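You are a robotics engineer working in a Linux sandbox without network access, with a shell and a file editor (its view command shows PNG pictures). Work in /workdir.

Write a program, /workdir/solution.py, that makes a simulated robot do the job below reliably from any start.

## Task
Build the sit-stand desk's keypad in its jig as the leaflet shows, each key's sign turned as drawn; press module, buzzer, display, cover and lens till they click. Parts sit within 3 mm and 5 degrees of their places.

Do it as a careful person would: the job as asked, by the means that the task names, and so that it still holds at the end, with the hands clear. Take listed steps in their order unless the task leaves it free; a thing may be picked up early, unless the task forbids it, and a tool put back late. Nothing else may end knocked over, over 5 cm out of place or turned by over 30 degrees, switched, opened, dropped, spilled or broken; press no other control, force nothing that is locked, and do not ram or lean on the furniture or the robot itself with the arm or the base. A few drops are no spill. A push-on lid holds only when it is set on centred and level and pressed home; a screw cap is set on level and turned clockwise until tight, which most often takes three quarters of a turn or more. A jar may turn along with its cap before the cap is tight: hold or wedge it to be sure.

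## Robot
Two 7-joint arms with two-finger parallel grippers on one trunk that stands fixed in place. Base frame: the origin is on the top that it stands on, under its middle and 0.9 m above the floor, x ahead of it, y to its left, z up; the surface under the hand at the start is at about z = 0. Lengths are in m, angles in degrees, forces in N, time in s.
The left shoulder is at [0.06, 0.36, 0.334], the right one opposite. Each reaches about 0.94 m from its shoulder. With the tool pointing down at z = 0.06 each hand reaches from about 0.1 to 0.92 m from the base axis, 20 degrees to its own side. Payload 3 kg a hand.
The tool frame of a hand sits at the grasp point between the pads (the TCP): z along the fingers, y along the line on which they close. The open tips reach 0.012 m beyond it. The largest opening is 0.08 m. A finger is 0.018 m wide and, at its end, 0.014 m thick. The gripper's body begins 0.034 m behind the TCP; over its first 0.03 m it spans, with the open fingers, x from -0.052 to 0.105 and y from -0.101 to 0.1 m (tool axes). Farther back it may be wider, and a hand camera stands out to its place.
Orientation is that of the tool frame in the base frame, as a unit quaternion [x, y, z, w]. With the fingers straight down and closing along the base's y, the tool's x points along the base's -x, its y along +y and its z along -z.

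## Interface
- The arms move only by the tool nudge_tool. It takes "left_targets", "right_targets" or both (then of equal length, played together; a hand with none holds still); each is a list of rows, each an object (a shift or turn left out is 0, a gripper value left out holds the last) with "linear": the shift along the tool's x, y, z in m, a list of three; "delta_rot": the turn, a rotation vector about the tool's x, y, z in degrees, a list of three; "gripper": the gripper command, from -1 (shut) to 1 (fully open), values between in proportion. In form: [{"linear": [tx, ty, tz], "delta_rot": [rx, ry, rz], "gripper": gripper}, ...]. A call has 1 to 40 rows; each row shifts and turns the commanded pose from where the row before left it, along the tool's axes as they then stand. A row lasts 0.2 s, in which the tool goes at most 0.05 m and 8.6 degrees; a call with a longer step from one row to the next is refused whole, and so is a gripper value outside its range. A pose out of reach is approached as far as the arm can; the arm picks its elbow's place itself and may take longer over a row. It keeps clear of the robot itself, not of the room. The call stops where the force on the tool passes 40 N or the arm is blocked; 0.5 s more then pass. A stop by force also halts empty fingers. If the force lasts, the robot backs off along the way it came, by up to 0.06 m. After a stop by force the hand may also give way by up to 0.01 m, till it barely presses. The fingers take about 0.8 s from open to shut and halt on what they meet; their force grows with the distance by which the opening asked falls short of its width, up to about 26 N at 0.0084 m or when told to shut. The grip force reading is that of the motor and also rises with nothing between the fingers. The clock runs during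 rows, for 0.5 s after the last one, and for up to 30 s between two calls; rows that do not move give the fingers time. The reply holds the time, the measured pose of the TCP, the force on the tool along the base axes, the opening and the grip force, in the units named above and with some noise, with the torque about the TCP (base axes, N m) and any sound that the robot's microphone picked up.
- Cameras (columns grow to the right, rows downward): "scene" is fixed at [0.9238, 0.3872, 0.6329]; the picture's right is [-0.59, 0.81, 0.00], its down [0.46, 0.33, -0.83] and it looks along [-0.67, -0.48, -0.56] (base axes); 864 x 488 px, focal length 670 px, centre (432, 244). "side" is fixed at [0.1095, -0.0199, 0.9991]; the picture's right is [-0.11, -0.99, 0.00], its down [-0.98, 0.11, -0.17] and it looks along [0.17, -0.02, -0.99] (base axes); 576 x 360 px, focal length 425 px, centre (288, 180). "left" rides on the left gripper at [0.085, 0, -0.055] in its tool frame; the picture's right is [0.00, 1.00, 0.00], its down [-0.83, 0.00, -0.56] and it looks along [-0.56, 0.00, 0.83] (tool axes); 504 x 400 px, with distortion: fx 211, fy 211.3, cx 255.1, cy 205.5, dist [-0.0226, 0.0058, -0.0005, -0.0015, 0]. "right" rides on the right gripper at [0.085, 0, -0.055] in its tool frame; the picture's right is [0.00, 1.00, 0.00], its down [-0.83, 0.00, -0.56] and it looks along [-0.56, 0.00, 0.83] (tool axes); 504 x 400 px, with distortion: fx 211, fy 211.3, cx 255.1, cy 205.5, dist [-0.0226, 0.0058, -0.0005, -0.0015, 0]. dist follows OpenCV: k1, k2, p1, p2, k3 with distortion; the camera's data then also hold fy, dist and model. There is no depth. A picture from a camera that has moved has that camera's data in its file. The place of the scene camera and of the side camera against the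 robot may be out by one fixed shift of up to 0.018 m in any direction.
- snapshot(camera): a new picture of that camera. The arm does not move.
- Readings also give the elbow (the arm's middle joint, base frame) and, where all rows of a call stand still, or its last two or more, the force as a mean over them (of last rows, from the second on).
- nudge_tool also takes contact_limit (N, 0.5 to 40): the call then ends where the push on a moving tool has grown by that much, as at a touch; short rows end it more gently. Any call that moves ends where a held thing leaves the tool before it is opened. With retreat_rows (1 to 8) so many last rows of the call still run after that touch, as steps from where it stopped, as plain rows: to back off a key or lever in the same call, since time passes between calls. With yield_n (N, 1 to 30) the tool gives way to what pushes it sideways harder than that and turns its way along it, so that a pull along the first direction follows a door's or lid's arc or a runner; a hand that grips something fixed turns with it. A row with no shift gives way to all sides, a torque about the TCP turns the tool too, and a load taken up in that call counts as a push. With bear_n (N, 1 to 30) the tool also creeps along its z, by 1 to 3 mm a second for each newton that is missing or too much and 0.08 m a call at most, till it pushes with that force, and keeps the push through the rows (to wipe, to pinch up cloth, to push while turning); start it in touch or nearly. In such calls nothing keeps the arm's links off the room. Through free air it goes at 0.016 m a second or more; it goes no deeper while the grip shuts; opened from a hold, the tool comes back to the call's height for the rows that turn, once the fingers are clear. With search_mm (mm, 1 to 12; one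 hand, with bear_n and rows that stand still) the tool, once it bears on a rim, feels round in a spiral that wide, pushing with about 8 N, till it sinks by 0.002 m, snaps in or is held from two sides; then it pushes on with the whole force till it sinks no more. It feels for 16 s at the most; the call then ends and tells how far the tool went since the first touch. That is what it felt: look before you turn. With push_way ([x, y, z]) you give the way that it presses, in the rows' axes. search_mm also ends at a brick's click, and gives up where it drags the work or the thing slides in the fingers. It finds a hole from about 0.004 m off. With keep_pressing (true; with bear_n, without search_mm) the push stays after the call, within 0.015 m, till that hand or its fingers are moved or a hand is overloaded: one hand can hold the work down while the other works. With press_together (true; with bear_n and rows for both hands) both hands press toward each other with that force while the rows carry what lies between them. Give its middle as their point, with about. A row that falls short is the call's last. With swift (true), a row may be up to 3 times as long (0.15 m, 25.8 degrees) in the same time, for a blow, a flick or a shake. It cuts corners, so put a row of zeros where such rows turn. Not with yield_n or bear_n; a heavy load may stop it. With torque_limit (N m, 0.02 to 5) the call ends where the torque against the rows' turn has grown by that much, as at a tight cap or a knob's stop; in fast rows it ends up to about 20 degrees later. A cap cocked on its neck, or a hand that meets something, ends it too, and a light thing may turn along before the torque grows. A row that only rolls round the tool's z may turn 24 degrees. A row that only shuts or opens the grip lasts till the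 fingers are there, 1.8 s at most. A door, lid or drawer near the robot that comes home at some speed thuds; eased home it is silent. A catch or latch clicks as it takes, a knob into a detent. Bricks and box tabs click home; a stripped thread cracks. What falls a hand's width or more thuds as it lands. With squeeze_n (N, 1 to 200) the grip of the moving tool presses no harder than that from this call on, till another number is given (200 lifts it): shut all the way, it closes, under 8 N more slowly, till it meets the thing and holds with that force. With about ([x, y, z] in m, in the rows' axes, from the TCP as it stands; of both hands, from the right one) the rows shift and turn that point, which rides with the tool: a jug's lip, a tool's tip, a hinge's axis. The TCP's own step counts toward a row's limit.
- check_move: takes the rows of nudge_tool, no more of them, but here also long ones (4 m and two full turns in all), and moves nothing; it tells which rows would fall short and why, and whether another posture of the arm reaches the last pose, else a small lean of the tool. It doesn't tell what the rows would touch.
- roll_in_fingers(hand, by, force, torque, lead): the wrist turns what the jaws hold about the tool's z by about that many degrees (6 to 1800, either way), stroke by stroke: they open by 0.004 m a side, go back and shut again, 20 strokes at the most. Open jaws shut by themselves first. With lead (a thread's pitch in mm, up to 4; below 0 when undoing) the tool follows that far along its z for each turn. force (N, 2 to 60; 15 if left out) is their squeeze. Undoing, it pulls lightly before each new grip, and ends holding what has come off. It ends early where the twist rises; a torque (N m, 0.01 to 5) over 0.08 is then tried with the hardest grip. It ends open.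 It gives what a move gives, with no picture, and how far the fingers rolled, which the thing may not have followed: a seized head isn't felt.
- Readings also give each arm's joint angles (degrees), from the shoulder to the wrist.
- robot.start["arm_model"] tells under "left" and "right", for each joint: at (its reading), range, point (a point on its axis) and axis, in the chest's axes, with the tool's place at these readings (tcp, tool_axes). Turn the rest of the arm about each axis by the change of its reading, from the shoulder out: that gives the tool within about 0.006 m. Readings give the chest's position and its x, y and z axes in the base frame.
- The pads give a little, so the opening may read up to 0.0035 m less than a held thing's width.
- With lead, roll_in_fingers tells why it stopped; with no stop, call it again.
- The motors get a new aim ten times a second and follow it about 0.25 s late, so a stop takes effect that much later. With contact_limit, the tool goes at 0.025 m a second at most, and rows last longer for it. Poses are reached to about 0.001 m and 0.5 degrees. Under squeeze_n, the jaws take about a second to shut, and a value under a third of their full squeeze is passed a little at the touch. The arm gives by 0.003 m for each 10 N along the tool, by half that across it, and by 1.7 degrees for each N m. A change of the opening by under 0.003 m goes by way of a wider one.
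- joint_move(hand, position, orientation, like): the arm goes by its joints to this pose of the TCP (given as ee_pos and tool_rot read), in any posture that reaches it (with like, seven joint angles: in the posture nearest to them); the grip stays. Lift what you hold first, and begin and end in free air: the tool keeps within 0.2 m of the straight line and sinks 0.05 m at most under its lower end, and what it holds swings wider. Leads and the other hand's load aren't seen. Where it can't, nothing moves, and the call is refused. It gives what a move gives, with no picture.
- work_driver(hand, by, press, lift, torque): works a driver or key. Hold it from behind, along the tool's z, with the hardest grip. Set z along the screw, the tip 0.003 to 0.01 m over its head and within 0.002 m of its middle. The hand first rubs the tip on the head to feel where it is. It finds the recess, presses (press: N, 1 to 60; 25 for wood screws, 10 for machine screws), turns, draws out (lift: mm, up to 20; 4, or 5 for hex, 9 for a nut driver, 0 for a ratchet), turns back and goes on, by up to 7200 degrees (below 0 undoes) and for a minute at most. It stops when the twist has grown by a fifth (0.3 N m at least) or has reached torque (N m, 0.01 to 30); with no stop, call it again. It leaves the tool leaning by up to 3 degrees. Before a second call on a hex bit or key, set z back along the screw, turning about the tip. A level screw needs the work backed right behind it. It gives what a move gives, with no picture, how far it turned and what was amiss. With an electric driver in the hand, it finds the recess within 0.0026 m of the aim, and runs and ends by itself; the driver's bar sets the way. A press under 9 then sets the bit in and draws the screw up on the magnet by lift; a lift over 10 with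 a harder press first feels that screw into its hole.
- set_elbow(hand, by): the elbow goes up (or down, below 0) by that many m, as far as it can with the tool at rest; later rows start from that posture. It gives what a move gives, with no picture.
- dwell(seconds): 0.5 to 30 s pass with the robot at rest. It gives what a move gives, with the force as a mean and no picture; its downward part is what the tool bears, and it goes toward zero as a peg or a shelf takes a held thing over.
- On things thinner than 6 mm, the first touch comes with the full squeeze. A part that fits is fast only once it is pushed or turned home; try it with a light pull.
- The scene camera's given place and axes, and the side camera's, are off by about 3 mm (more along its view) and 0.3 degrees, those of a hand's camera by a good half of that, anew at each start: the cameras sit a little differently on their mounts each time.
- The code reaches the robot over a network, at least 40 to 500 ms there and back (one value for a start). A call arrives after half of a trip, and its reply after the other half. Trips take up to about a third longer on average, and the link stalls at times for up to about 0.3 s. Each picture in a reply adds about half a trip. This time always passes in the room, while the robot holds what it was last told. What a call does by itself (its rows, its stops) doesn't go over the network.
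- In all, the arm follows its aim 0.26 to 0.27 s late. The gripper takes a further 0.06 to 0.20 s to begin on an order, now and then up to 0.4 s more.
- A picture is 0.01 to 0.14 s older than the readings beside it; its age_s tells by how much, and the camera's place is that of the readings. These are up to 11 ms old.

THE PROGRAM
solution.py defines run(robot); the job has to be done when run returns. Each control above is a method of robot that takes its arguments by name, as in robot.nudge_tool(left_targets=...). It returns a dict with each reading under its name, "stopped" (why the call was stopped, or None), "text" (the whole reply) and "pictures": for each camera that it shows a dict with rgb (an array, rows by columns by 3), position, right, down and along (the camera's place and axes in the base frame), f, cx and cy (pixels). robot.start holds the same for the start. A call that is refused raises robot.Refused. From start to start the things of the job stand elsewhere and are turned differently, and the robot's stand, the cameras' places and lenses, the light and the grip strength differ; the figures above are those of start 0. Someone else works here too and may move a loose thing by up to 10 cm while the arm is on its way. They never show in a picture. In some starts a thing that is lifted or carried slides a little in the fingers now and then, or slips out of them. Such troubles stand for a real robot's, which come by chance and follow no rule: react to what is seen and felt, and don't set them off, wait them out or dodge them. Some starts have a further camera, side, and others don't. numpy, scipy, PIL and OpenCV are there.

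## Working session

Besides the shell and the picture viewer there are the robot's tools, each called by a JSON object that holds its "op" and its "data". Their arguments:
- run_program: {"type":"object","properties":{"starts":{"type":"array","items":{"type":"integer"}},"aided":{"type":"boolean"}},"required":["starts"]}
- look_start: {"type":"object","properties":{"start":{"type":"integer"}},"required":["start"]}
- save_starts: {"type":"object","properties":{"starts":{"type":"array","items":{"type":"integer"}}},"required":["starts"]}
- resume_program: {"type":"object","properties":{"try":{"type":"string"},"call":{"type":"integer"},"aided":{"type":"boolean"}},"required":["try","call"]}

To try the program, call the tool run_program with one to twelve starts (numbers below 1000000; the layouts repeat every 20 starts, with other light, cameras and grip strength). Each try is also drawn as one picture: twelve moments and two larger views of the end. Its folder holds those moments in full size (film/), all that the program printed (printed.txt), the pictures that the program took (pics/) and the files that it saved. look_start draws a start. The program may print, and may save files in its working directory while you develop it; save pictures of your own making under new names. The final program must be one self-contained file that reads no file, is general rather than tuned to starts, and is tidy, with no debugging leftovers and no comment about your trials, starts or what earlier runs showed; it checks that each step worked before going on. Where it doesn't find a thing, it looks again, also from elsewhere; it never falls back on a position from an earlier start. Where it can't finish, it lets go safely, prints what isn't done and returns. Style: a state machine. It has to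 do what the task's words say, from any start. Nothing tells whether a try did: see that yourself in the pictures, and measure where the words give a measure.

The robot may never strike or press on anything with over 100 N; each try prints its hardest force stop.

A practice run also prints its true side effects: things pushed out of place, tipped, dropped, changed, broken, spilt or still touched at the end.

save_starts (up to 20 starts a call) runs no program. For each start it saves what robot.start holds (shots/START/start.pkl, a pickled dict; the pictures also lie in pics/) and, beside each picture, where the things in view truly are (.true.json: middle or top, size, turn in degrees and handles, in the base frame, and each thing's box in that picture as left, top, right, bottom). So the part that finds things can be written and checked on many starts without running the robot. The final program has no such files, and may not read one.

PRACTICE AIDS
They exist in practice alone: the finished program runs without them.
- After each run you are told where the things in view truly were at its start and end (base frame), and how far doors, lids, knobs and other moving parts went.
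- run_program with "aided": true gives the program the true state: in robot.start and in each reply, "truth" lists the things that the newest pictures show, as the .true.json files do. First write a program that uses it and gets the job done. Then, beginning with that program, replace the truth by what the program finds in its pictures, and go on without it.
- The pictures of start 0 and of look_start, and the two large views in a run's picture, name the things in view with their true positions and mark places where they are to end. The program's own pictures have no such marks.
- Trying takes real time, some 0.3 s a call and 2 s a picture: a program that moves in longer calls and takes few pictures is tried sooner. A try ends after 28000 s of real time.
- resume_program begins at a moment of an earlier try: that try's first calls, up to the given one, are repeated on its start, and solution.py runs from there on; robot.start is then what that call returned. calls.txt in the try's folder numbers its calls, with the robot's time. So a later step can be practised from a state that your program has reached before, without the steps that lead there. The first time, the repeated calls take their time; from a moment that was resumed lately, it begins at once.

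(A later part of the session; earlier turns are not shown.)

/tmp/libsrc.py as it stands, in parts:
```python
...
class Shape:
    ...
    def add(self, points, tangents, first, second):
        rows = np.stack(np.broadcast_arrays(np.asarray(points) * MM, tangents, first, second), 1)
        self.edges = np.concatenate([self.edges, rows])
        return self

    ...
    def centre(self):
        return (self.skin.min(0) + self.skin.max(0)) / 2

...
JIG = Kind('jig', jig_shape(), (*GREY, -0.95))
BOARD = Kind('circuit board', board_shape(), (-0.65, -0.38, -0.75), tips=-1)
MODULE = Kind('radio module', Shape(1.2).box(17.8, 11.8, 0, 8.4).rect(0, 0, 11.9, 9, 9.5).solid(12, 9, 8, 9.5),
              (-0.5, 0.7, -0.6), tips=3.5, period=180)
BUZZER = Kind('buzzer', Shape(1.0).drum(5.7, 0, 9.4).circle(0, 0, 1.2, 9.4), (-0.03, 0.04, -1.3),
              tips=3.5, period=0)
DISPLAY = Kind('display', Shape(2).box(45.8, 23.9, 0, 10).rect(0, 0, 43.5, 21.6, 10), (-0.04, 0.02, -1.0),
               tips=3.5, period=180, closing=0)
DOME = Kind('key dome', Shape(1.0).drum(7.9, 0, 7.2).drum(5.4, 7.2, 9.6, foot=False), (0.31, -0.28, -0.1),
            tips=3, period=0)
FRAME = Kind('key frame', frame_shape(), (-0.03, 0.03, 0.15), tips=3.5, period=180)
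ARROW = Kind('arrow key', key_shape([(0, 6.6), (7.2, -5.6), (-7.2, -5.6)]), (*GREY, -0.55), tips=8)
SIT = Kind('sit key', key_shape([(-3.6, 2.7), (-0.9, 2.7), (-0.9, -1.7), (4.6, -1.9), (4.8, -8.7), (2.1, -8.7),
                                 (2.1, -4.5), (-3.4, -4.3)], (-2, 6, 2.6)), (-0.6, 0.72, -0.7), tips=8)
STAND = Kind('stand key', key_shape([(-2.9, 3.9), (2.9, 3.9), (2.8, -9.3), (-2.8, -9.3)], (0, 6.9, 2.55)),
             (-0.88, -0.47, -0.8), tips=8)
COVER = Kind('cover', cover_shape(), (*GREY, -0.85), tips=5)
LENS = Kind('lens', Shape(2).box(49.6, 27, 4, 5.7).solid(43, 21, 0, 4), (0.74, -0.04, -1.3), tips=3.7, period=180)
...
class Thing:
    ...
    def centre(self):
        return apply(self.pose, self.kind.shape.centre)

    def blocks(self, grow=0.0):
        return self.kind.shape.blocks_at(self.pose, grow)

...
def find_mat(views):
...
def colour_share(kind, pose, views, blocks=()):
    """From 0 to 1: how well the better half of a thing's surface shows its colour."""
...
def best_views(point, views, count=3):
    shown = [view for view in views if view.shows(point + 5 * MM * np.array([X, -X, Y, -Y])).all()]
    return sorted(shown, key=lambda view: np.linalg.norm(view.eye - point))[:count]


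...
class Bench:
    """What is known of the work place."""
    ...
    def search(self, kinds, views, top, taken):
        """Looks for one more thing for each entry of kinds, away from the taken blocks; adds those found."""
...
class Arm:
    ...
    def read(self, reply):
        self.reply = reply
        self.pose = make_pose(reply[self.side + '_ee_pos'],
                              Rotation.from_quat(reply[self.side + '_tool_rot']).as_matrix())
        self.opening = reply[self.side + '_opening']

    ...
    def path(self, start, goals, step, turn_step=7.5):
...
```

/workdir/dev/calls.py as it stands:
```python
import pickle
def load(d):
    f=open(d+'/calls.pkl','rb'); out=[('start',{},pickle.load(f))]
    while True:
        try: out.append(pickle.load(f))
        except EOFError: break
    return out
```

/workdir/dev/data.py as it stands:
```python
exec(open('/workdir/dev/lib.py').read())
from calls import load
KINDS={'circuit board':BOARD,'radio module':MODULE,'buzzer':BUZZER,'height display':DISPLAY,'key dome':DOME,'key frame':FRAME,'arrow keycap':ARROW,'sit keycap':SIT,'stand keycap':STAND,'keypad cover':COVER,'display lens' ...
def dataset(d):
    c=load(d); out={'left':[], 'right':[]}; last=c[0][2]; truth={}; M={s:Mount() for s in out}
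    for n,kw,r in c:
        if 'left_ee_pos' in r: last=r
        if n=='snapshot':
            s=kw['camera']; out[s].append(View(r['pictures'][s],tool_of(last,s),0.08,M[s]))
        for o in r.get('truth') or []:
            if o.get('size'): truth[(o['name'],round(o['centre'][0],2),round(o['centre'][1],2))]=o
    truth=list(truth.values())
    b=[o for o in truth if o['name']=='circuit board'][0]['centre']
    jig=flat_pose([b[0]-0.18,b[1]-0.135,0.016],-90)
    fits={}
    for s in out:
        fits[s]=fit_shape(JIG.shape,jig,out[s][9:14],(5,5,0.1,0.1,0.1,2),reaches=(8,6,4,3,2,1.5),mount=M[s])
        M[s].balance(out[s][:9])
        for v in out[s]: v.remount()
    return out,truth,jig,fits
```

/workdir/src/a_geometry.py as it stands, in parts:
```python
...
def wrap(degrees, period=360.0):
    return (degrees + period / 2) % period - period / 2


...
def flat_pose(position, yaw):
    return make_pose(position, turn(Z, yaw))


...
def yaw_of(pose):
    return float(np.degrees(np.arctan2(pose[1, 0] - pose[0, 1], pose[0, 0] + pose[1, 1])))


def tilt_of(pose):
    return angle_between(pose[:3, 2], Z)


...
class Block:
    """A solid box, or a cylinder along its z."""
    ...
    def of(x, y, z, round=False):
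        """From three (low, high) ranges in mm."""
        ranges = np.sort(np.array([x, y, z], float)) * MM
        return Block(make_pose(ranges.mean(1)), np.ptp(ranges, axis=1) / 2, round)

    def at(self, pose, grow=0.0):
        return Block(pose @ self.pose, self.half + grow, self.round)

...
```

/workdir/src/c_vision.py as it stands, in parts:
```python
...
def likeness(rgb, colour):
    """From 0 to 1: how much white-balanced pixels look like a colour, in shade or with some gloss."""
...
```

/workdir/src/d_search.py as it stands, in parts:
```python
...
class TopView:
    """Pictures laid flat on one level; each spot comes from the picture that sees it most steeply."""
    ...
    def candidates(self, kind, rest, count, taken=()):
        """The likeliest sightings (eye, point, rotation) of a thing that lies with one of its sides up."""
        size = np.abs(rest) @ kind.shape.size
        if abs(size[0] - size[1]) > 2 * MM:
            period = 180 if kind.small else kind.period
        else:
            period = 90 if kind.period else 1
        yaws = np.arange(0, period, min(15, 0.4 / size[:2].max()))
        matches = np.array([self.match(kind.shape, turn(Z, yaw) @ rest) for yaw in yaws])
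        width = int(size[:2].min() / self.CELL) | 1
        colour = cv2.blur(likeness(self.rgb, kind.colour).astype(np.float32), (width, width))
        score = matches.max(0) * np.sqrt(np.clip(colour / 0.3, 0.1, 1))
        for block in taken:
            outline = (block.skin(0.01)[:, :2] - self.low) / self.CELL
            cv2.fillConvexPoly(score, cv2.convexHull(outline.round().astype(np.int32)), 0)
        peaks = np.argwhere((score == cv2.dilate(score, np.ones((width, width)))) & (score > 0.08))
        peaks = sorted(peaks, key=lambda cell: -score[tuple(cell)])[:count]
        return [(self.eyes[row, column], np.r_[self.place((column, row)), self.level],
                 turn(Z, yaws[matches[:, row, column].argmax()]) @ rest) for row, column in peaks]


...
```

```bash
cd /workdir && cat > dev/t11.py <<'E'
exec(open('/workdir/dev/data.py').read())
for st in (22,24,25,27,33,34,37):
    out,truth,jig,fits=dataset(f'runs/012_start{st}')
    V=out['left'][:9]+out['right'][:9]
    top=TopView(V,0.017)
    taken=[Block.of((-o['size'][0]*500,o['size'][0]*500),(-o['size'][1]*500,o['size'][1]*500),(0,10)).at(flat_pose([*o['centre'][:2],0],o['yaw'])) for o in truth if o['size'][0]>0.1 and 'blue' not in o['name']]
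    line=[]
    for name,k in KINDS.items():
        if not k.small: continue
        C=top.candidates(k,np.eye(3),30,taken)
        for o in truth:
            if o['name']==name:
                r=[i for i,c in enumerate(C) if np.linalg.norm(c[1][:2]-o['centre'][:2])<0.012]
                line.append(f"{k.name[:7]}:{r[0] if r else '-'}"+(f"({np.linalg.norm(C[r[0]][1][:2]-o['centre'][:2])*1e3:.0f},{wrap(yaw_of(C[r[0]][2])-o['yaw'],(90 if k.period==360 else k.period) or 1):.0f})" if r else ''))
    print(st,' '.join(line))
E
python3 dev/t11.py
python3 - <<'E'
s=open('/workdir/src/d_search.py').read()
s=s.replace("colour = cv2.blur(likeness(self.rgb, kind.colour).astype(np.float32), (width, width))","colour = cv2.blur(cv2.dilate(likeness(self.rgb, kind.colour).astype(np.float32), np.ones((5, 5))), (width, width))")
s=s.replace("np.sqrt(np.clip(colour / 0.3, 0.1, 1))","np.sqrt(np.clip(colour / 0.5, 0.1, 1))")
open('/workdir/src/d_search.py','w').write(s)
E
python3 dev/t11.py
```

```text
22 radio m:2(3,-2) buzzer:0(1,0) display:0(1,2) key dom:3(2,0) key dom:2(2,0) key dom:1(1,0) key dom:0(1,0) arrow k:3(2,17) arrow k:2(2,-1) sit key:0(1,-4) stand k:0(3,0) lens:0(3,-1)
24 radio m:1(3,1) buzzer:0(6,0) display:0(1,1) key dom:2(2,0) key dom:3(1,0) key dom:0(1,0) key dom:1(1,0) arrow k:0(1,6) arrow k:2(3,-4) sit key:0(6,-2) stand k:0(1,1) lens:0(3,-1)
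25 radio m:27(5,1) buzzer:0(1,0) display:0(1,4) key dom:0(1,0) key dom:1(1,0) key dom:3(2,0) key dom:2(3,0) arrow k:3(2,7) arrow k:0(2,5) sit key:0(2,3) stand k:0(2,-4) lens:0(2,-1)
27 radio m:9(3,-2) buzzer:0(1,0) display:0(2,-2) key dom:1(1,0) key dom:0(1,0) key dom:2(1,0) key dom:3(3,0) arrow k:2(0,-1) arrow k:3(1,4) sit key:0(2,2) stand k:0(2,10) lens:0(1,-1)
33 radio m:2(3,-4) buzzer:0(2,0) display:0(1,3) key dom:2(4,0) key dom:1(1,0) key dom:3(3,0) key dom:0(1,0) arrow k:1(2,9) arrow k:0(2,6) sit key:0(1,4) stand k:0(1,0) lens:0(3,-1)
34 radio m:19(9,-15) buzzer:0(1,0) display:0(3,-2) key dom:2(0,0) key dom:0(1,0) key dom:1(0,0) key dom:3(2,0) arrow k:0(4,0) arrow k:3(0,-1) sit key:0(2,-8) stand k:0(1,-7) lens:0(1,-1)
37 radio m:9(5,-5) buzzer:0(0,0) display:0(1,0) key dom:3(2,0) key dom:2(2,0) key dom:1(3,0) key dom:0(1,0) arrow k:0(4,-0) arrow k:3(2,8) sit key:0(3,-1) stand k:0(0,3) lens:0(1,-1)
22 radio m:0(2,-2) buzzer:0(1,0) display:0(1,2) key dom:3(2,0) key dom:2(2,0) key dom:1(1,0) key dom:0(1,0) arrow k:4(2,17) arrow k:2(2,-1) sit key:0(1,-4) stand k:0(3,0) lens:0(3,-1)
24 radio m:0(0,1) buzzer:0(6,0) display:0(1,1) key dom:2(2,0) key dom:3(1,0) key dom:0(1,0) key dom:1(1,0) arrow k:0(1,6) arrow k:2(3,-4) sit key:0(6,-2) stand k:0(1,1) lens:0(3,-1)
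25 radio m:0(4,1) buzzer:0(1,0) display:0(1,4) key dom:0(1,0) key dom:1(1,0) key dom:3(2,0) key dom:2(3,0) arrow k:4(2,7) arrow k:0(2,5) sit key:0(2,3) stand k:0(2,-4) lens:0(2,-1)
27 radio m:0(0,-2) buzzer:0(1,0) display:0(2,-2) key dom:1(1,0) key dom:0(1,0) key dom:2(1,0) key dom:3(3,0) arrow k:2(0,-1) arrow k:3(1,4) sit key:0(2,2) stand k:0(2,10) lens:0(1,-1)
33 radio m:0(1,-4) buzzer:0(2,0) display:0(1,3) key dom:2(4,0) key dom:1(1,0) key dom:3(3,0) key dom:0(1,0) arrow k:1(2,9) arrow k:0(2,6) sit key:0(1,4) stand k:0(1,0) lens:0(3,-1)
34 radio m:0(1,0) buzzer:0(1,0) display:0(3,-2) key dom:2(0,0) key dom:0(1,0) key dom:1(0,0) key dom:3(2,0) arrow k:0(4,0) arrow k:3(0,-1) sit key:0(2,-8) stand k:0(1,-7) lens:0(1,-1)
37 radio m:0(4,-5) buzzer:0(0,0) display:0(1,0) key dom:3(2,0) key dom:2(2,0) key dom:1(3,0) key dom:0(1,0) arrow k:0(4,-0) arrow k:4(2,8) sit key:0(3,-1) stand k:0(0,3) lens:0(1,-1)
```

```bash
cd /workdir && cat > dev/t8.py <<'E'
exec(open('/workdir/dev/data.py').read())
for st in map(int,sys.argv[1:]):
    out,truth,jig,fits=dataset(f'runs/012_start{st}')
    V=out['left'][:9]+out['right'][:9]
    B=Bench(); B.mat=find_mat(V); t0=time.time(); top=TopView(V,0.017)
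    L=[o for o in truth if 'leaflet' in o['name']][0]
    leaf=Block.of((-210,210),(-97,97),(0,260)).at(flat_pose([*L['centre'][:2],0],L['yaw']))
    print('start',st)
    G=[]
    for kinds in ([JIG],[BOARD,COVER,FRAME],[LENS,SIT,STAND]+[DOME]*4,[DISPLAY,MODULE,ARROW,ARROW,BUZZER]):
        G+=B.search(kinds,V,top,[leaf]+[b for t in B.loose for b in t.blocks()])
    for name,k in [('keypad shell',JIG)]+list(KINDS.items()):
        T=[o for o in truth if o['name']==name]; res=[]
        for th in G:
            if th.kind is not k: continue
            o=min(T,key=lambda o:np.linalg.norm(th.centre-o['centre'])); d=np.linalg.norm(th.centre-o['centre'])
            cs=colour_share(k,th.pose,best_views(th.centre,V))
            if th in B.loose:
                dy=wrap(yaw_of(th.pose)-o['yaw'],k.period or 1) if k is not JIG else 0
                bad=d>0.003 or abs(tilt_of(th.pose)-o['tilt'])>9 or (abs(dy)>5 and o['tilt']<60)
                res.append((th.score+1,f"*{th.score:.2f}/{cs:.1f}"+(f"(BAD d{d*1e3:.1f} t{tilt_of(th.pose):.0f}/{o['tilt']} y{dy:.0f})" if bad else '')))
            elif d>0.008 and k.small and th.score>0.4:
                n=min(truth,key=lambda o:np.linalg.norm(th.centre-o['centre']))
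                res.append((th.score,f'{th.score:.2f}/{cs:.1f}@'+(n['name'][:5] if np.linalg.norm(th.centre-n['centre'])<0.025 else str(th.centre.round(2)))))
        print('  %s:'%k.name,' '.join(r for _,r in sorted(res)[::-1][:len(T)+2]),'MISSING' if sum(t.kind is k for t in B.loose)<len(T) else '',end=';')
    print(round(time.time()-t0))
E
export OMP_NUM_THREADS=1 OPENBLAS_NUM_THREADS=1; python3 dev/t8.py 24 33 22 25 > /tmp/a.txt & python3 dev/t8.py 27 34 37 > /tmp/b.txt; wait; cat /tmp/a.txt /tmp/b.txt
```

```text
start 24
  jig: *0.93/0.7 ;  circuit board: *0.85/0.6 ;  radio module: *0.70/0.5 ;  buzzer: *0.73/0.7 0.59/0.5@heigh 0.57/0.5@heigh ;  display: *0.71/0.5 0.41/0.5@heigh ;  key dome: *0.80/1.0 *0.73/1.0 *0.70/1.0 *0.65/1.0 ;  key frame: *0.88/0.9 ;  arrow key: *0.73/1.0 *0.68/1.0 0.53/0.8@heigh 0.51/0.8@heigh ;  sit key: *0.63/0.9 ;  stand key: *0.65/0.9 ;  cover: *0.75/0.9 ;  lens: *0.66/0.8 ;25
start 33
  jig: *0.94/0.7 ;  circuit board: *0.88/0.6 ;  radio module: *0.76/0.6 ;  buzzer: *0.80/0.7 0.55/0.7@heigh 0.55/0.7@heigh ;  display: *0.66/0.6 0.42/0.6@heigh ;  key dome: *0.79/1.0 *0.79/1.0 *0.77/1.0 *0.75/1.0 ;  key frame: *0.86/0.9 ;  arrow key: *0.80/1.0 *0.71/1.0 0.57/0.8@heigh 0.56/0.8@heigh ;  sit key: *0.65/0.9 ;  stand key: *0.70/0.9 ;  cover: *0.78/1.0 ;  lens: *0.72/0.8 ;24
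start 22
  jig: *0.88/0.7 ;  circuit board: *0.87/0.6 ;  radio module: *0.82/0.6 ;  buzzer: *0.83/0.7 0.54/0.6@heigh 0.52/0.7@heigh ;  display: *0.89/0.5 ;  key dome: *0.88/1.0 *0.78/1.0 *0.76/1.0 *0.71/1.0 0.45/0.6@key d ;  key frame: *0.91/0.9 ;  arrow key: *0.76/1.0 *0.74/1.0 0.60/0.9@heigh 0.51/0.9@heigh ;  sit key: *0.79/1.0 ;  stand key: *0.80/1.0 ;  cover: *0.82/1.0 ;  lens: *0.78/0.9 ;23
start 25
  jig: *0.81/0.7 ;  circuit board: *0.88/0.7 ;  radio module: *0.84/0.5 0.42/0.5@sit k ;  buzzer: *0.80/0.6 0.62/0.7@heigh 0.58/0.8@heigh ;  display: *0.86/0.7 0.46/0.6@heigh 0.41/0.6@heigh ;  key dome: *0.86/1.0 *0.79/1.0 *0.76/1.0 *0.72/1.0 ;  key frame: *0.90/0.9 ;  arrow key: *0.73/1.0 *0.66/0.9 0.56/0.8@heigh 0.50/0.8@heigh ;  sit key: *0.68/0.9 ;  stand key: *0.68/0.9 ;  cover: *0.78/0.9 ;  lens: *0.63/0.9 ;23
start 27
  jig: *0.86/0.7 ;  circuit board: *0.88/0.5 ;  radio module: *0.70/0.7 ;  buzzer: *0.84/0.6 0.64/0.7@heigh 0.54/0.6@heigh ;  display: *0.70/0.6 0.44/0.5@heigh 0.41/0.5@[ 0.49 -0.14  0.01] ;  key dome: *0.79/1.0 *0.77/1.0 *0.72/1.0 *0.66/1.0 ;  key frame: *0.94/1.0 ;  arrow key: *0.77/1.0 *0.70/1.0 0.58/0.8@heigh 0.58/0.9@heigh ;  sit key: *0.71/1.0 ;  stand key: *0.74/1.0 ;  cover: *0.66/1.0 ;  lens: *0.71/0.9 ;25
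start 34
  jig: *0.90/0.7 ;  circuit board: *0.86/0.5 ;  radio module: *0.69/0.6 ;  buzzer: *0.71/0.6 0.58/0.6@heigh 0.55/0.6@heigh ;  display: *0.59/0.6 ;  key dome: *0.70/1.0 *0.65/1.0 *0.63/1.0 *0.59/1.0 ;  key frame: *0.85/0.9 ;  arrow key: *0.80/0.9 *0.65/1.0 0.51/0.9@heigh 0.47/0.9@heigh ;  sit key: *0.73/0.9 ;  stand key: *0.74/0.9 ;  cover: *0.62/1.0 ;  lens: *0.74/0.8 ;23
start 37
  jig: *0.85/0.7 ;  circuit board: *0.76/0.5 ;  radio module: *0.67/0.4 ;  buzzer: *0.77/0.7 0.56/0.4@heigh 0.54/0.7@heigh ;  display: *0.62/0.6 0.54/0.4@[0.27 0.52 0.01] 0.51/0.4@[0.26 0.53 0.01] ;  key dome: *0.79/1.0 *0.73/1.0 *0.66/1.0 *0.64/1.0 0.61/0.6@buzze ;  key frame: *0.89/0.9 ;  arrow key: *0.74/1.0 *0.73/1.0 0.57/0.7@heigh 0.53/0.8@heigh ;  sit key: *0.72/0.9 ;  stand key: *0.67/1.0 ;  cover: *0.69/1.0 ;  lens: *0.76/0.8 ;24
```

```bash
cd /workdir && cat > /tmp/q.py <<'E'
import pickle,json,glob,numpy as np
for st in range(20):
    s=pickle.load(open(f'shots/{st}/start.pkl','rb'))
    T={}
    for f in glob.glob(f'shots/{st}/pics/*.true.json'):
        d=json.load(open(f))
        for o in (d if isinstance(d,list) else d.get('things',d.get('objects'))):
            if o.get('size'): T[o['name']]=o
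    g=lambda n:(T[n]['centre'][:2],T[n]['yaw']) if n in T else None
    print(st,np.round(s['pictures']['side']['position'],3) if 'side' in s['pictures'] else None,g('circuit board'),g('keypad cover'),g('keypad leaflet'),[n for n in T if n not in ('circuit board','radio module','buzzer','height display','key dome','key frame','arrow keycap','sit keycap','stand keycap','keypad cover','display lens','keypad leaflet','keypad shell','blue assembly board')])
E
python3 /tmp/q.py; python3 - <<'E'
import sys; sys.path.insert(0,'/workdir/dev')
from calls import load
c=load('/workdir/runs/012_start33')
seen=set()
for n,kw,r in c:
    if n=='check_move' and r['text'][:60] not in seen: seen.add(r['text'][:60]); print(repr(r['text'][:700]), [k for k in r if k not in('text',)])
c=load('/workdir/runs/009_start0')
for n,kw,r in c:
    if n=='nudge_tool' and (r['stopped'] or 'heard' in r['text'] or 'bear_n' in kw): print({k:v for k,v in kw.items() if 'targets' not in k},repr(r['stopped']),{k:str(v)[:200] for k,v in r.items() if not k.startswith(('left','right','chest','text','truth','pictures','clock','stopped'))})
E
```

```text
0 [ 0.11  -0.02   0.999] ([0.43, 0.085], -90.0) ([0.453, -0.18], 87.0) None []
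1 [0.173 0.061 1.036] ([0.43, 0.185], -90.0) ([0.43, -0.085], -90.0) None []
2 [0.016 0.202 1.074] ([0.38, 0.235], -90.0) ([0.376, -0.137], -82.0) ([0.57, 0.054], -92.0) []
3 [-0.032  0.103  1.016] ([0.43, 0.185], -90.0) ([0.43, -0.085], -90.0) None []
4 [ 0.565 -0.133  0.988] ([0.43, 0.185], -90.0) ([0.443, -0.096], 89.0) ([0.624, 0.075], -92.0) []
5 [-0.065  0.07   0.992] ([0.43, 0.185], -90.0) ([0.44, -0.148], -100.0) None []
6 [ 0.088 -0.071  1.025] ([0.43, 0.085], -90.0) ([0.43, -0.185], -90.0) None []
7 [0.088 0.128 1.034] ([0.43, 0.185], -90.0) ([0.43, -0.085], -90.0) None []
8 [0.084 0.054 0.979] ([0.43, 0.085], -90.0) ([0.422, -0.147], 93.0) ([0.617, -0.023], -89.0) []
9 [-0.021  0.01   1.04 ] ([0.43, 0.185], -90.0) ([0.43, -0.085], -90.0) ([0.625, 0.008], -90.0) []
10 [0.062 0.052 0.993] ([0.38, 0.235], -90.0) ([0.388, -0.169], -75.0) None []
11 [0.053 0.097 0.977] ([0.43, 0.085], -90.0) ([0.43, -0.185], -90.0) None ['spray bottle']
12 [ 0.733 -0.152  1.28 ] ([0.43, 0.085], -90.0) ([0.448, -0.255], -91.0) None []
13 [-0.013 -0.063  0.996] ([0.38, 0.285], -90.0) ([0.38, 0.015], -90.0) None []
14 [0.24  0.16  1.035] ([0.43, 0.185], -90.0) ([0.43, -0.085], -90.0) None []
15 [-0.002  0.154  0.986] ([0.43, 0.085], -90.0) ([0.43, -0.185], -90.0) None []
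16 [ 0.072 -0.818  0.304] ([0.38, 0.135], -90.0) ([0.38, -0.135], -90.0) None []
17 [-0.085  0.101  0.976] ([0.43, 0.085], -90.0) ([0.43, -0.185], -90.0) None []
18 [0.095 0.151 0.992] ([0.43, 0.185], -90.0) ([0.442, -0.056], 80.0) None []
19 [0.1   0.154 1.041] ([0.43, 0.185], -90.0) ([0.43, -0.085], -90.0) None []
"right hand would fall short: row 2, 3 (row 2: the arm would meet the robot's body; short by 0.046 m and 15.0 degrees; another posture of the arm reaches the last pose)" ['stopped', 'right hand would fall short', 'truth', 'pictures']
'every row is in reach' ['stopped', 'every row is in reach', 'truth', 'pictures']
"left hand would fall short: row 2, 3 (row 2: the arm would meet the robot's body; short by 0.043 m and 14.0 degrees; another posture of the arm reaches the last pose)" ['stopped', 'left hand would fall short', 'truth', 'pictures']
'left hand would fall short: row 1 (row 1: joint 4 at its end (1 is at the shoulder); short by 0.01 m and 8.0 degrees; another posture of the arm reaches the last pose)' ['stopped', 'left hand would fall short', 'truth', 'pictures']
"left hand would fall short: row 3 (row 3: the arm would meet the robot's body; short by 0.007 m and 16.0 degrees; another posture of the arm reaches the last pose)" ['stopped', 'left hand would fall short', 'truth', 'pictures']
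'left hand would fall short: row 2 (row 2: joint 4 at its end (1 is at the shoulder); short by 0.01 m and 38.0 degrees; another posture of the arm reaches the last pose)' ['stopped', 'left hand would fall short', 'truth', 'pictures']
{'contact_limit': 3} "stopped in row 4 (right hand): the force on the tool changed by as much as was asked; the commanded pose now lies on the row's line, as far along as the tool got" {}
{'bear_n': 6} None {}
{'contact_limit': 3} "stopped in row 9 (right hand): the force on the tool changed by as much as was asked; the commanded pose now lies on the row's line, as far along as the tool got" {}
{'bear_n': 6} None {}
{'contact_limit': 3} "stopped in row 5 (right hand): the force on the tool changed by as much as was asked; the commanded pose now lies on the row's line, as far along as the tool got" {}
{'bear_n': 6} None {}
```

```bash
cd /workdir && python3 - <<'E'
import sys; sys.path.insert(0,'/workdir/dev')
from calls import load
for d in ('007_start0','008_start0','009_start0','010_start0'):
    c=load('/workdir/runs/'+d); seen=set()
    for n,kw,r in c:
        if n=='nudge_tool':
            ex={k:str(v)[:260] for k,v in r.items() if not k.startswith(('left_','right_','left joints','right joints','chest','text','truth','pictures','clock','stopped'))}
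            if r['stopped'] and 'changed by' not in r['stopped']: ex['stopped']=r['stopped']
            if ex and str(ex)[:50] not in seen: seen.add(str(ex)[:50]); print(d[:3],{k:v for k,v in kw.items() if 'targets' not in k},ex)
print([k for k in r if k.startswith('right')])
E
grep -E "inhand|lifted|RESULT|hover|contact|bear" runs/007_start0/log.txt | cut -c1-150 | head -70
```

```text
007 {'contact_limit': 3} {'heard': 'snap'}
007 {} {'stops so far': '1, the hardest at 40 N', 'stopped': 'stopped in row 4 (right hand): the force on the tool passed its limit at 40 N (the readings are from after the stop); the commanded pose is now the measured one'}
007 {} {'stops so far': '1, the hardest at 40 N'}
007 {} {'stops so far': '2, the hardest at 46 N', 'stopped': 'stopped in row 1 (right hand): the force on the tool passed its limit at 46 N (the readings are from after the stop); the commanded pose is now the measured one'}
007 {} {'stops so far': '2, the hardest at 46 N'}
007 {} {'right hand out of reach, approached as far as the arm can': 'row 11 (row 11: the arm would meet the other arm; short by 0.014 m and 3.0 degrees)', 'stops so far': '2, the hardest at 46 N'}
008 {} {'right hand out of reach, approached as far as the arm can': 'row 11 (row 11: the arm would meet the other arm; short by 0.016 m and 4.0 degrees)'}
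009 {} {'right hand out of reach, approached as far as the arm can': 'row 28 (row 28: joint 7 at its end (1 is at the shoulder); short by 0.008 m and 0.0 degrees)'}
010 {'bear_n': 8, 'search_mm': 3} {'the right tool went since the first touch': '[0.0011, -0.0012, -0.0057]', 'stopped': 'stopped in row 8 (right hand): it sank and bears again, or is held from two sides; the commanded pose is now the measured one'}
010 {'bear_n': 8, 'search_mm': 3} {'the right tool went since the first touch': '[-0.0034, 0.0005, -0.0054]', 'stopped': 'stopped in row 8 (right hand): it sank and bears again, or is held from two sides; the commanded pose is now the measured one'}
[]
  inhand pred -0.01 0.53 -11.23 -0.03 -0.02 -179.97 | 429.84 84.77 17.08 0.27 0.11 -90.13 fit 430.05 84.96 17.29 0.26 0.05 -90.12 0.8683
  lifted 429.15 84.56 86.78 0.27 0.11 -90.13 fit 429.09 84.69 87.12 0.25 0.13 -90.13 0.9312 opening 49.5
  hover inhand 249.65 -45.97 45.67 0.10 -0.37 -90.13 fit 249.75 -46.33 45.61 0.12 -0.47 -90.19 0.8696
  hover jig 249.66 -50.07 15.98 0.09 -0.08 -90.08 0.0 0
  contact [0.12, 0.8, 2.59, -0.16, 0.0, -0.05] [0.1, -0.1, 0.2]
  bear6 [0.22, 0.8, 2.49, -0.16, 0.0, -0.05] [-0.7, -1.6, 3.7]
  RESULT board -0.84 0.16 0.85 -0.25 -0.02 -0.10 0.9008
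  inhand pred -0.04 -0.35 -16.19 0.09 0.01 179.97 | 335.51 105.72 9.61 0.03 -0.01 -151.07 fit 335.60 106.03 9.56 0.14 -0.07 -151.16 0.5333
  lifted 334.40 104.32 79.71 0.03 -0.01 -151.07 fit 334.72 105.13 79.72 0.32 -0.41 -151.44 0.8606 opening 10.9
  hover inhand 235.28 38.71 46.71 0.23 0.15 -90.36 fit 235.53 38.45 46.59 0.18 0.19 -90.44 0.8356
  hover jig 249.74 -49.67 15.77 0.12 -0.05 -90.13 0.9372 118
  hover board 249.83 -49.15 15.17 0.02 0.15 -90.28 0.9457 137
  contact [0.12, -0.37, 0.77, 0.08, -0.41, -0.08] [-0.2, -1.4, -0.6]
  bear6 [0.12, -0.27, 0.27, 0.08, -0.41, -0.08] [-0.2, -2.6, 5.4]
  bear20 [0.62, -0.07, -0.13, -0.0, -0.49, -0.08] [-2.8, -8.0, 18.9]
  RESULT module -88.94 -13.87 2.43 -0.25 0.16 -1.17 0.7191
  inhand pred -0.19 -0.19 -15.70 -0.10 0.24 179.92 | 367.78 150.69 9.80 -0.00 0.02 -90.00 fit 367.90 150.89 9.70 -0.52 0.06 -90.00 0.5906
  lifted 367.30 149.69 81.70 -0.00 0.02 -90.00 fit 367.13 149.34 81.56 -0.42 0.07 -90.00 0.5342 opening 10.7
  hover inhand 237.21 7.59 45.50 -0.00 0.34 -89.92 fit 236.54 7.45 45.43 -0.56 0.66 -89.91 0.6281
  hover jig 249.61 -50.08 16.00 0.16 -0.06 -90.13 0.9261 114
  hover board 250.22 -49.15 15.24 0.07 0.25 -90.27 0.8455 157
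  contact [0.34, 0.1, 0.73, -0.08, -0.41, 0.19] [0.2, -0.6, 0.6]
  bear6 [0.44, 0.1, 0.63, -0.08, -0.41, 0.19] [-0.5, -1.9, 7.1]
  bear20 [0.74, 0.5, -0.37, -0.0, -0.49, 0.19] [-2.5, -5.5, 20.1]
  RESULT buzzer -56.37 -13.80 3.35 0.24 -0.05 -0.00 0.6825
  inhand pred 0.26 0.42 -16.29 -0.01 -0.15 -89.79 | 283.66 106.87 9.11 0.09 0.06 -10.66 fit 283.42 107.03 9.29 0.29 -0.12 -10.89 0.786
  lifted 284.19 106.82 79.41 0.09 0.06 -10.66 fit 283.80 107.17 79.56 -0.00 0.08 -10.92 0.6883 opening 44.7
  hover inhand 259.78 19.99 47.61 0.26 0.35 -90.13 fit 259.72 19.30 47.94 0.17 0.31 -90.33 0.7236
  hover jig 249.72 -50.21 16.08 0.09 -0.08 -90.05 0.9621 153
  hover board 250.36 -49.20 15.11 0.10 0.09 -90.45 0.8187 246
  contact [-0.34, -0.37, 1.0, -0.34, 0.0, -0.02] [-2.7, 0.2, -0.7]
  bear6 [-0.24, -0.37, 0.3, -0.34, 0.0, -0.02] [-3.7, 0.7, 5.9]
  bear20 [-0.24, -0.07, 0.1, -0.34, 0.0, -0.02] [-4.9, -3.0, 19.8]
  RESULT display -67.97 10.88 2.48 -0.28 0.22 -0.43 0.689
  inhand pred -0.61 -0.15 -15.48 0.07 0.14 -179.68 | 427.74 -50.16 9.72 0.11 0.01 -90.00 fit 427.48 -49.80 9.78 0.37 -0.11 -90.00 0.6845
  lifted 428.13 -51.16 78.82 0.11 0.17 -90.00 fit 428.20 -50.69 78.91 0.23 -0.16 -90.00 0.7682 opening 14.7
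  hover inhand 250.39 -23.91 47.02 0.27 0.33 -90.32 fit 250.05 -23.68 47.09 0.43 0.43 -90.33 0.6693
  hover jig 249.71 -49.80 15.90 0.15 -0.06 -90.13 0.9452 114
  hover board 250.63 -49.49 15.21 0.02 0.24 -90.31 0.9118 225
  contact [0.16, -0.69, 0.4, 0.0, 0.16, -0.01] [-0.1, 0.3, 0.1]
  bear6 [0.16, -0.39, 0.3, 0.0, 0.16, -0.01] [-1.0, -0.8, 3.9]
  RESULT dome -21.72 0.89 1.77 -0.53 0.55 -0.00 0.6777
  inhand pred -0.01 -7.93 -18.62 1.15 -0.44 179.03 | 304.74 58.85 9.89 0.11 -0.02 -90.00 fit 306.00 59.21 9.94 0.15 -0.05 -90.00 0.2367
  lifted 303.99 58.52 78.75 0.35 -0.58 -90.16 fit 303.99 58.52 78.75 0.35 -0.58 -90.16 0.0 opening 26.1
  hover inhand 247.49 -61.56 44.55 0.19 -0.58 -90.32 fit 247.67 -61.63 44.59 0.01 -0.39 -90.33 0.344
  hover jig 249.93 -50.12 16.13 0.25 -0.03 -90.11 0.9184 128
  hover board 250.73 -49.28 15.21 0.09 0.20 -90.23 0.9179 170
  contact [0.15, 0.61, -4.36, -0.08, -0.08, 0.15] [0.7, -0.3, 0.4]
  bear6 [0.35, 0.61, -5.26, 0.0, -0.32, 0.23] [0.3, -1.3, 4.8]
  RESULT dome 12.70 0.39 0.81 0.22 0.36 -0.01 0.6327
```

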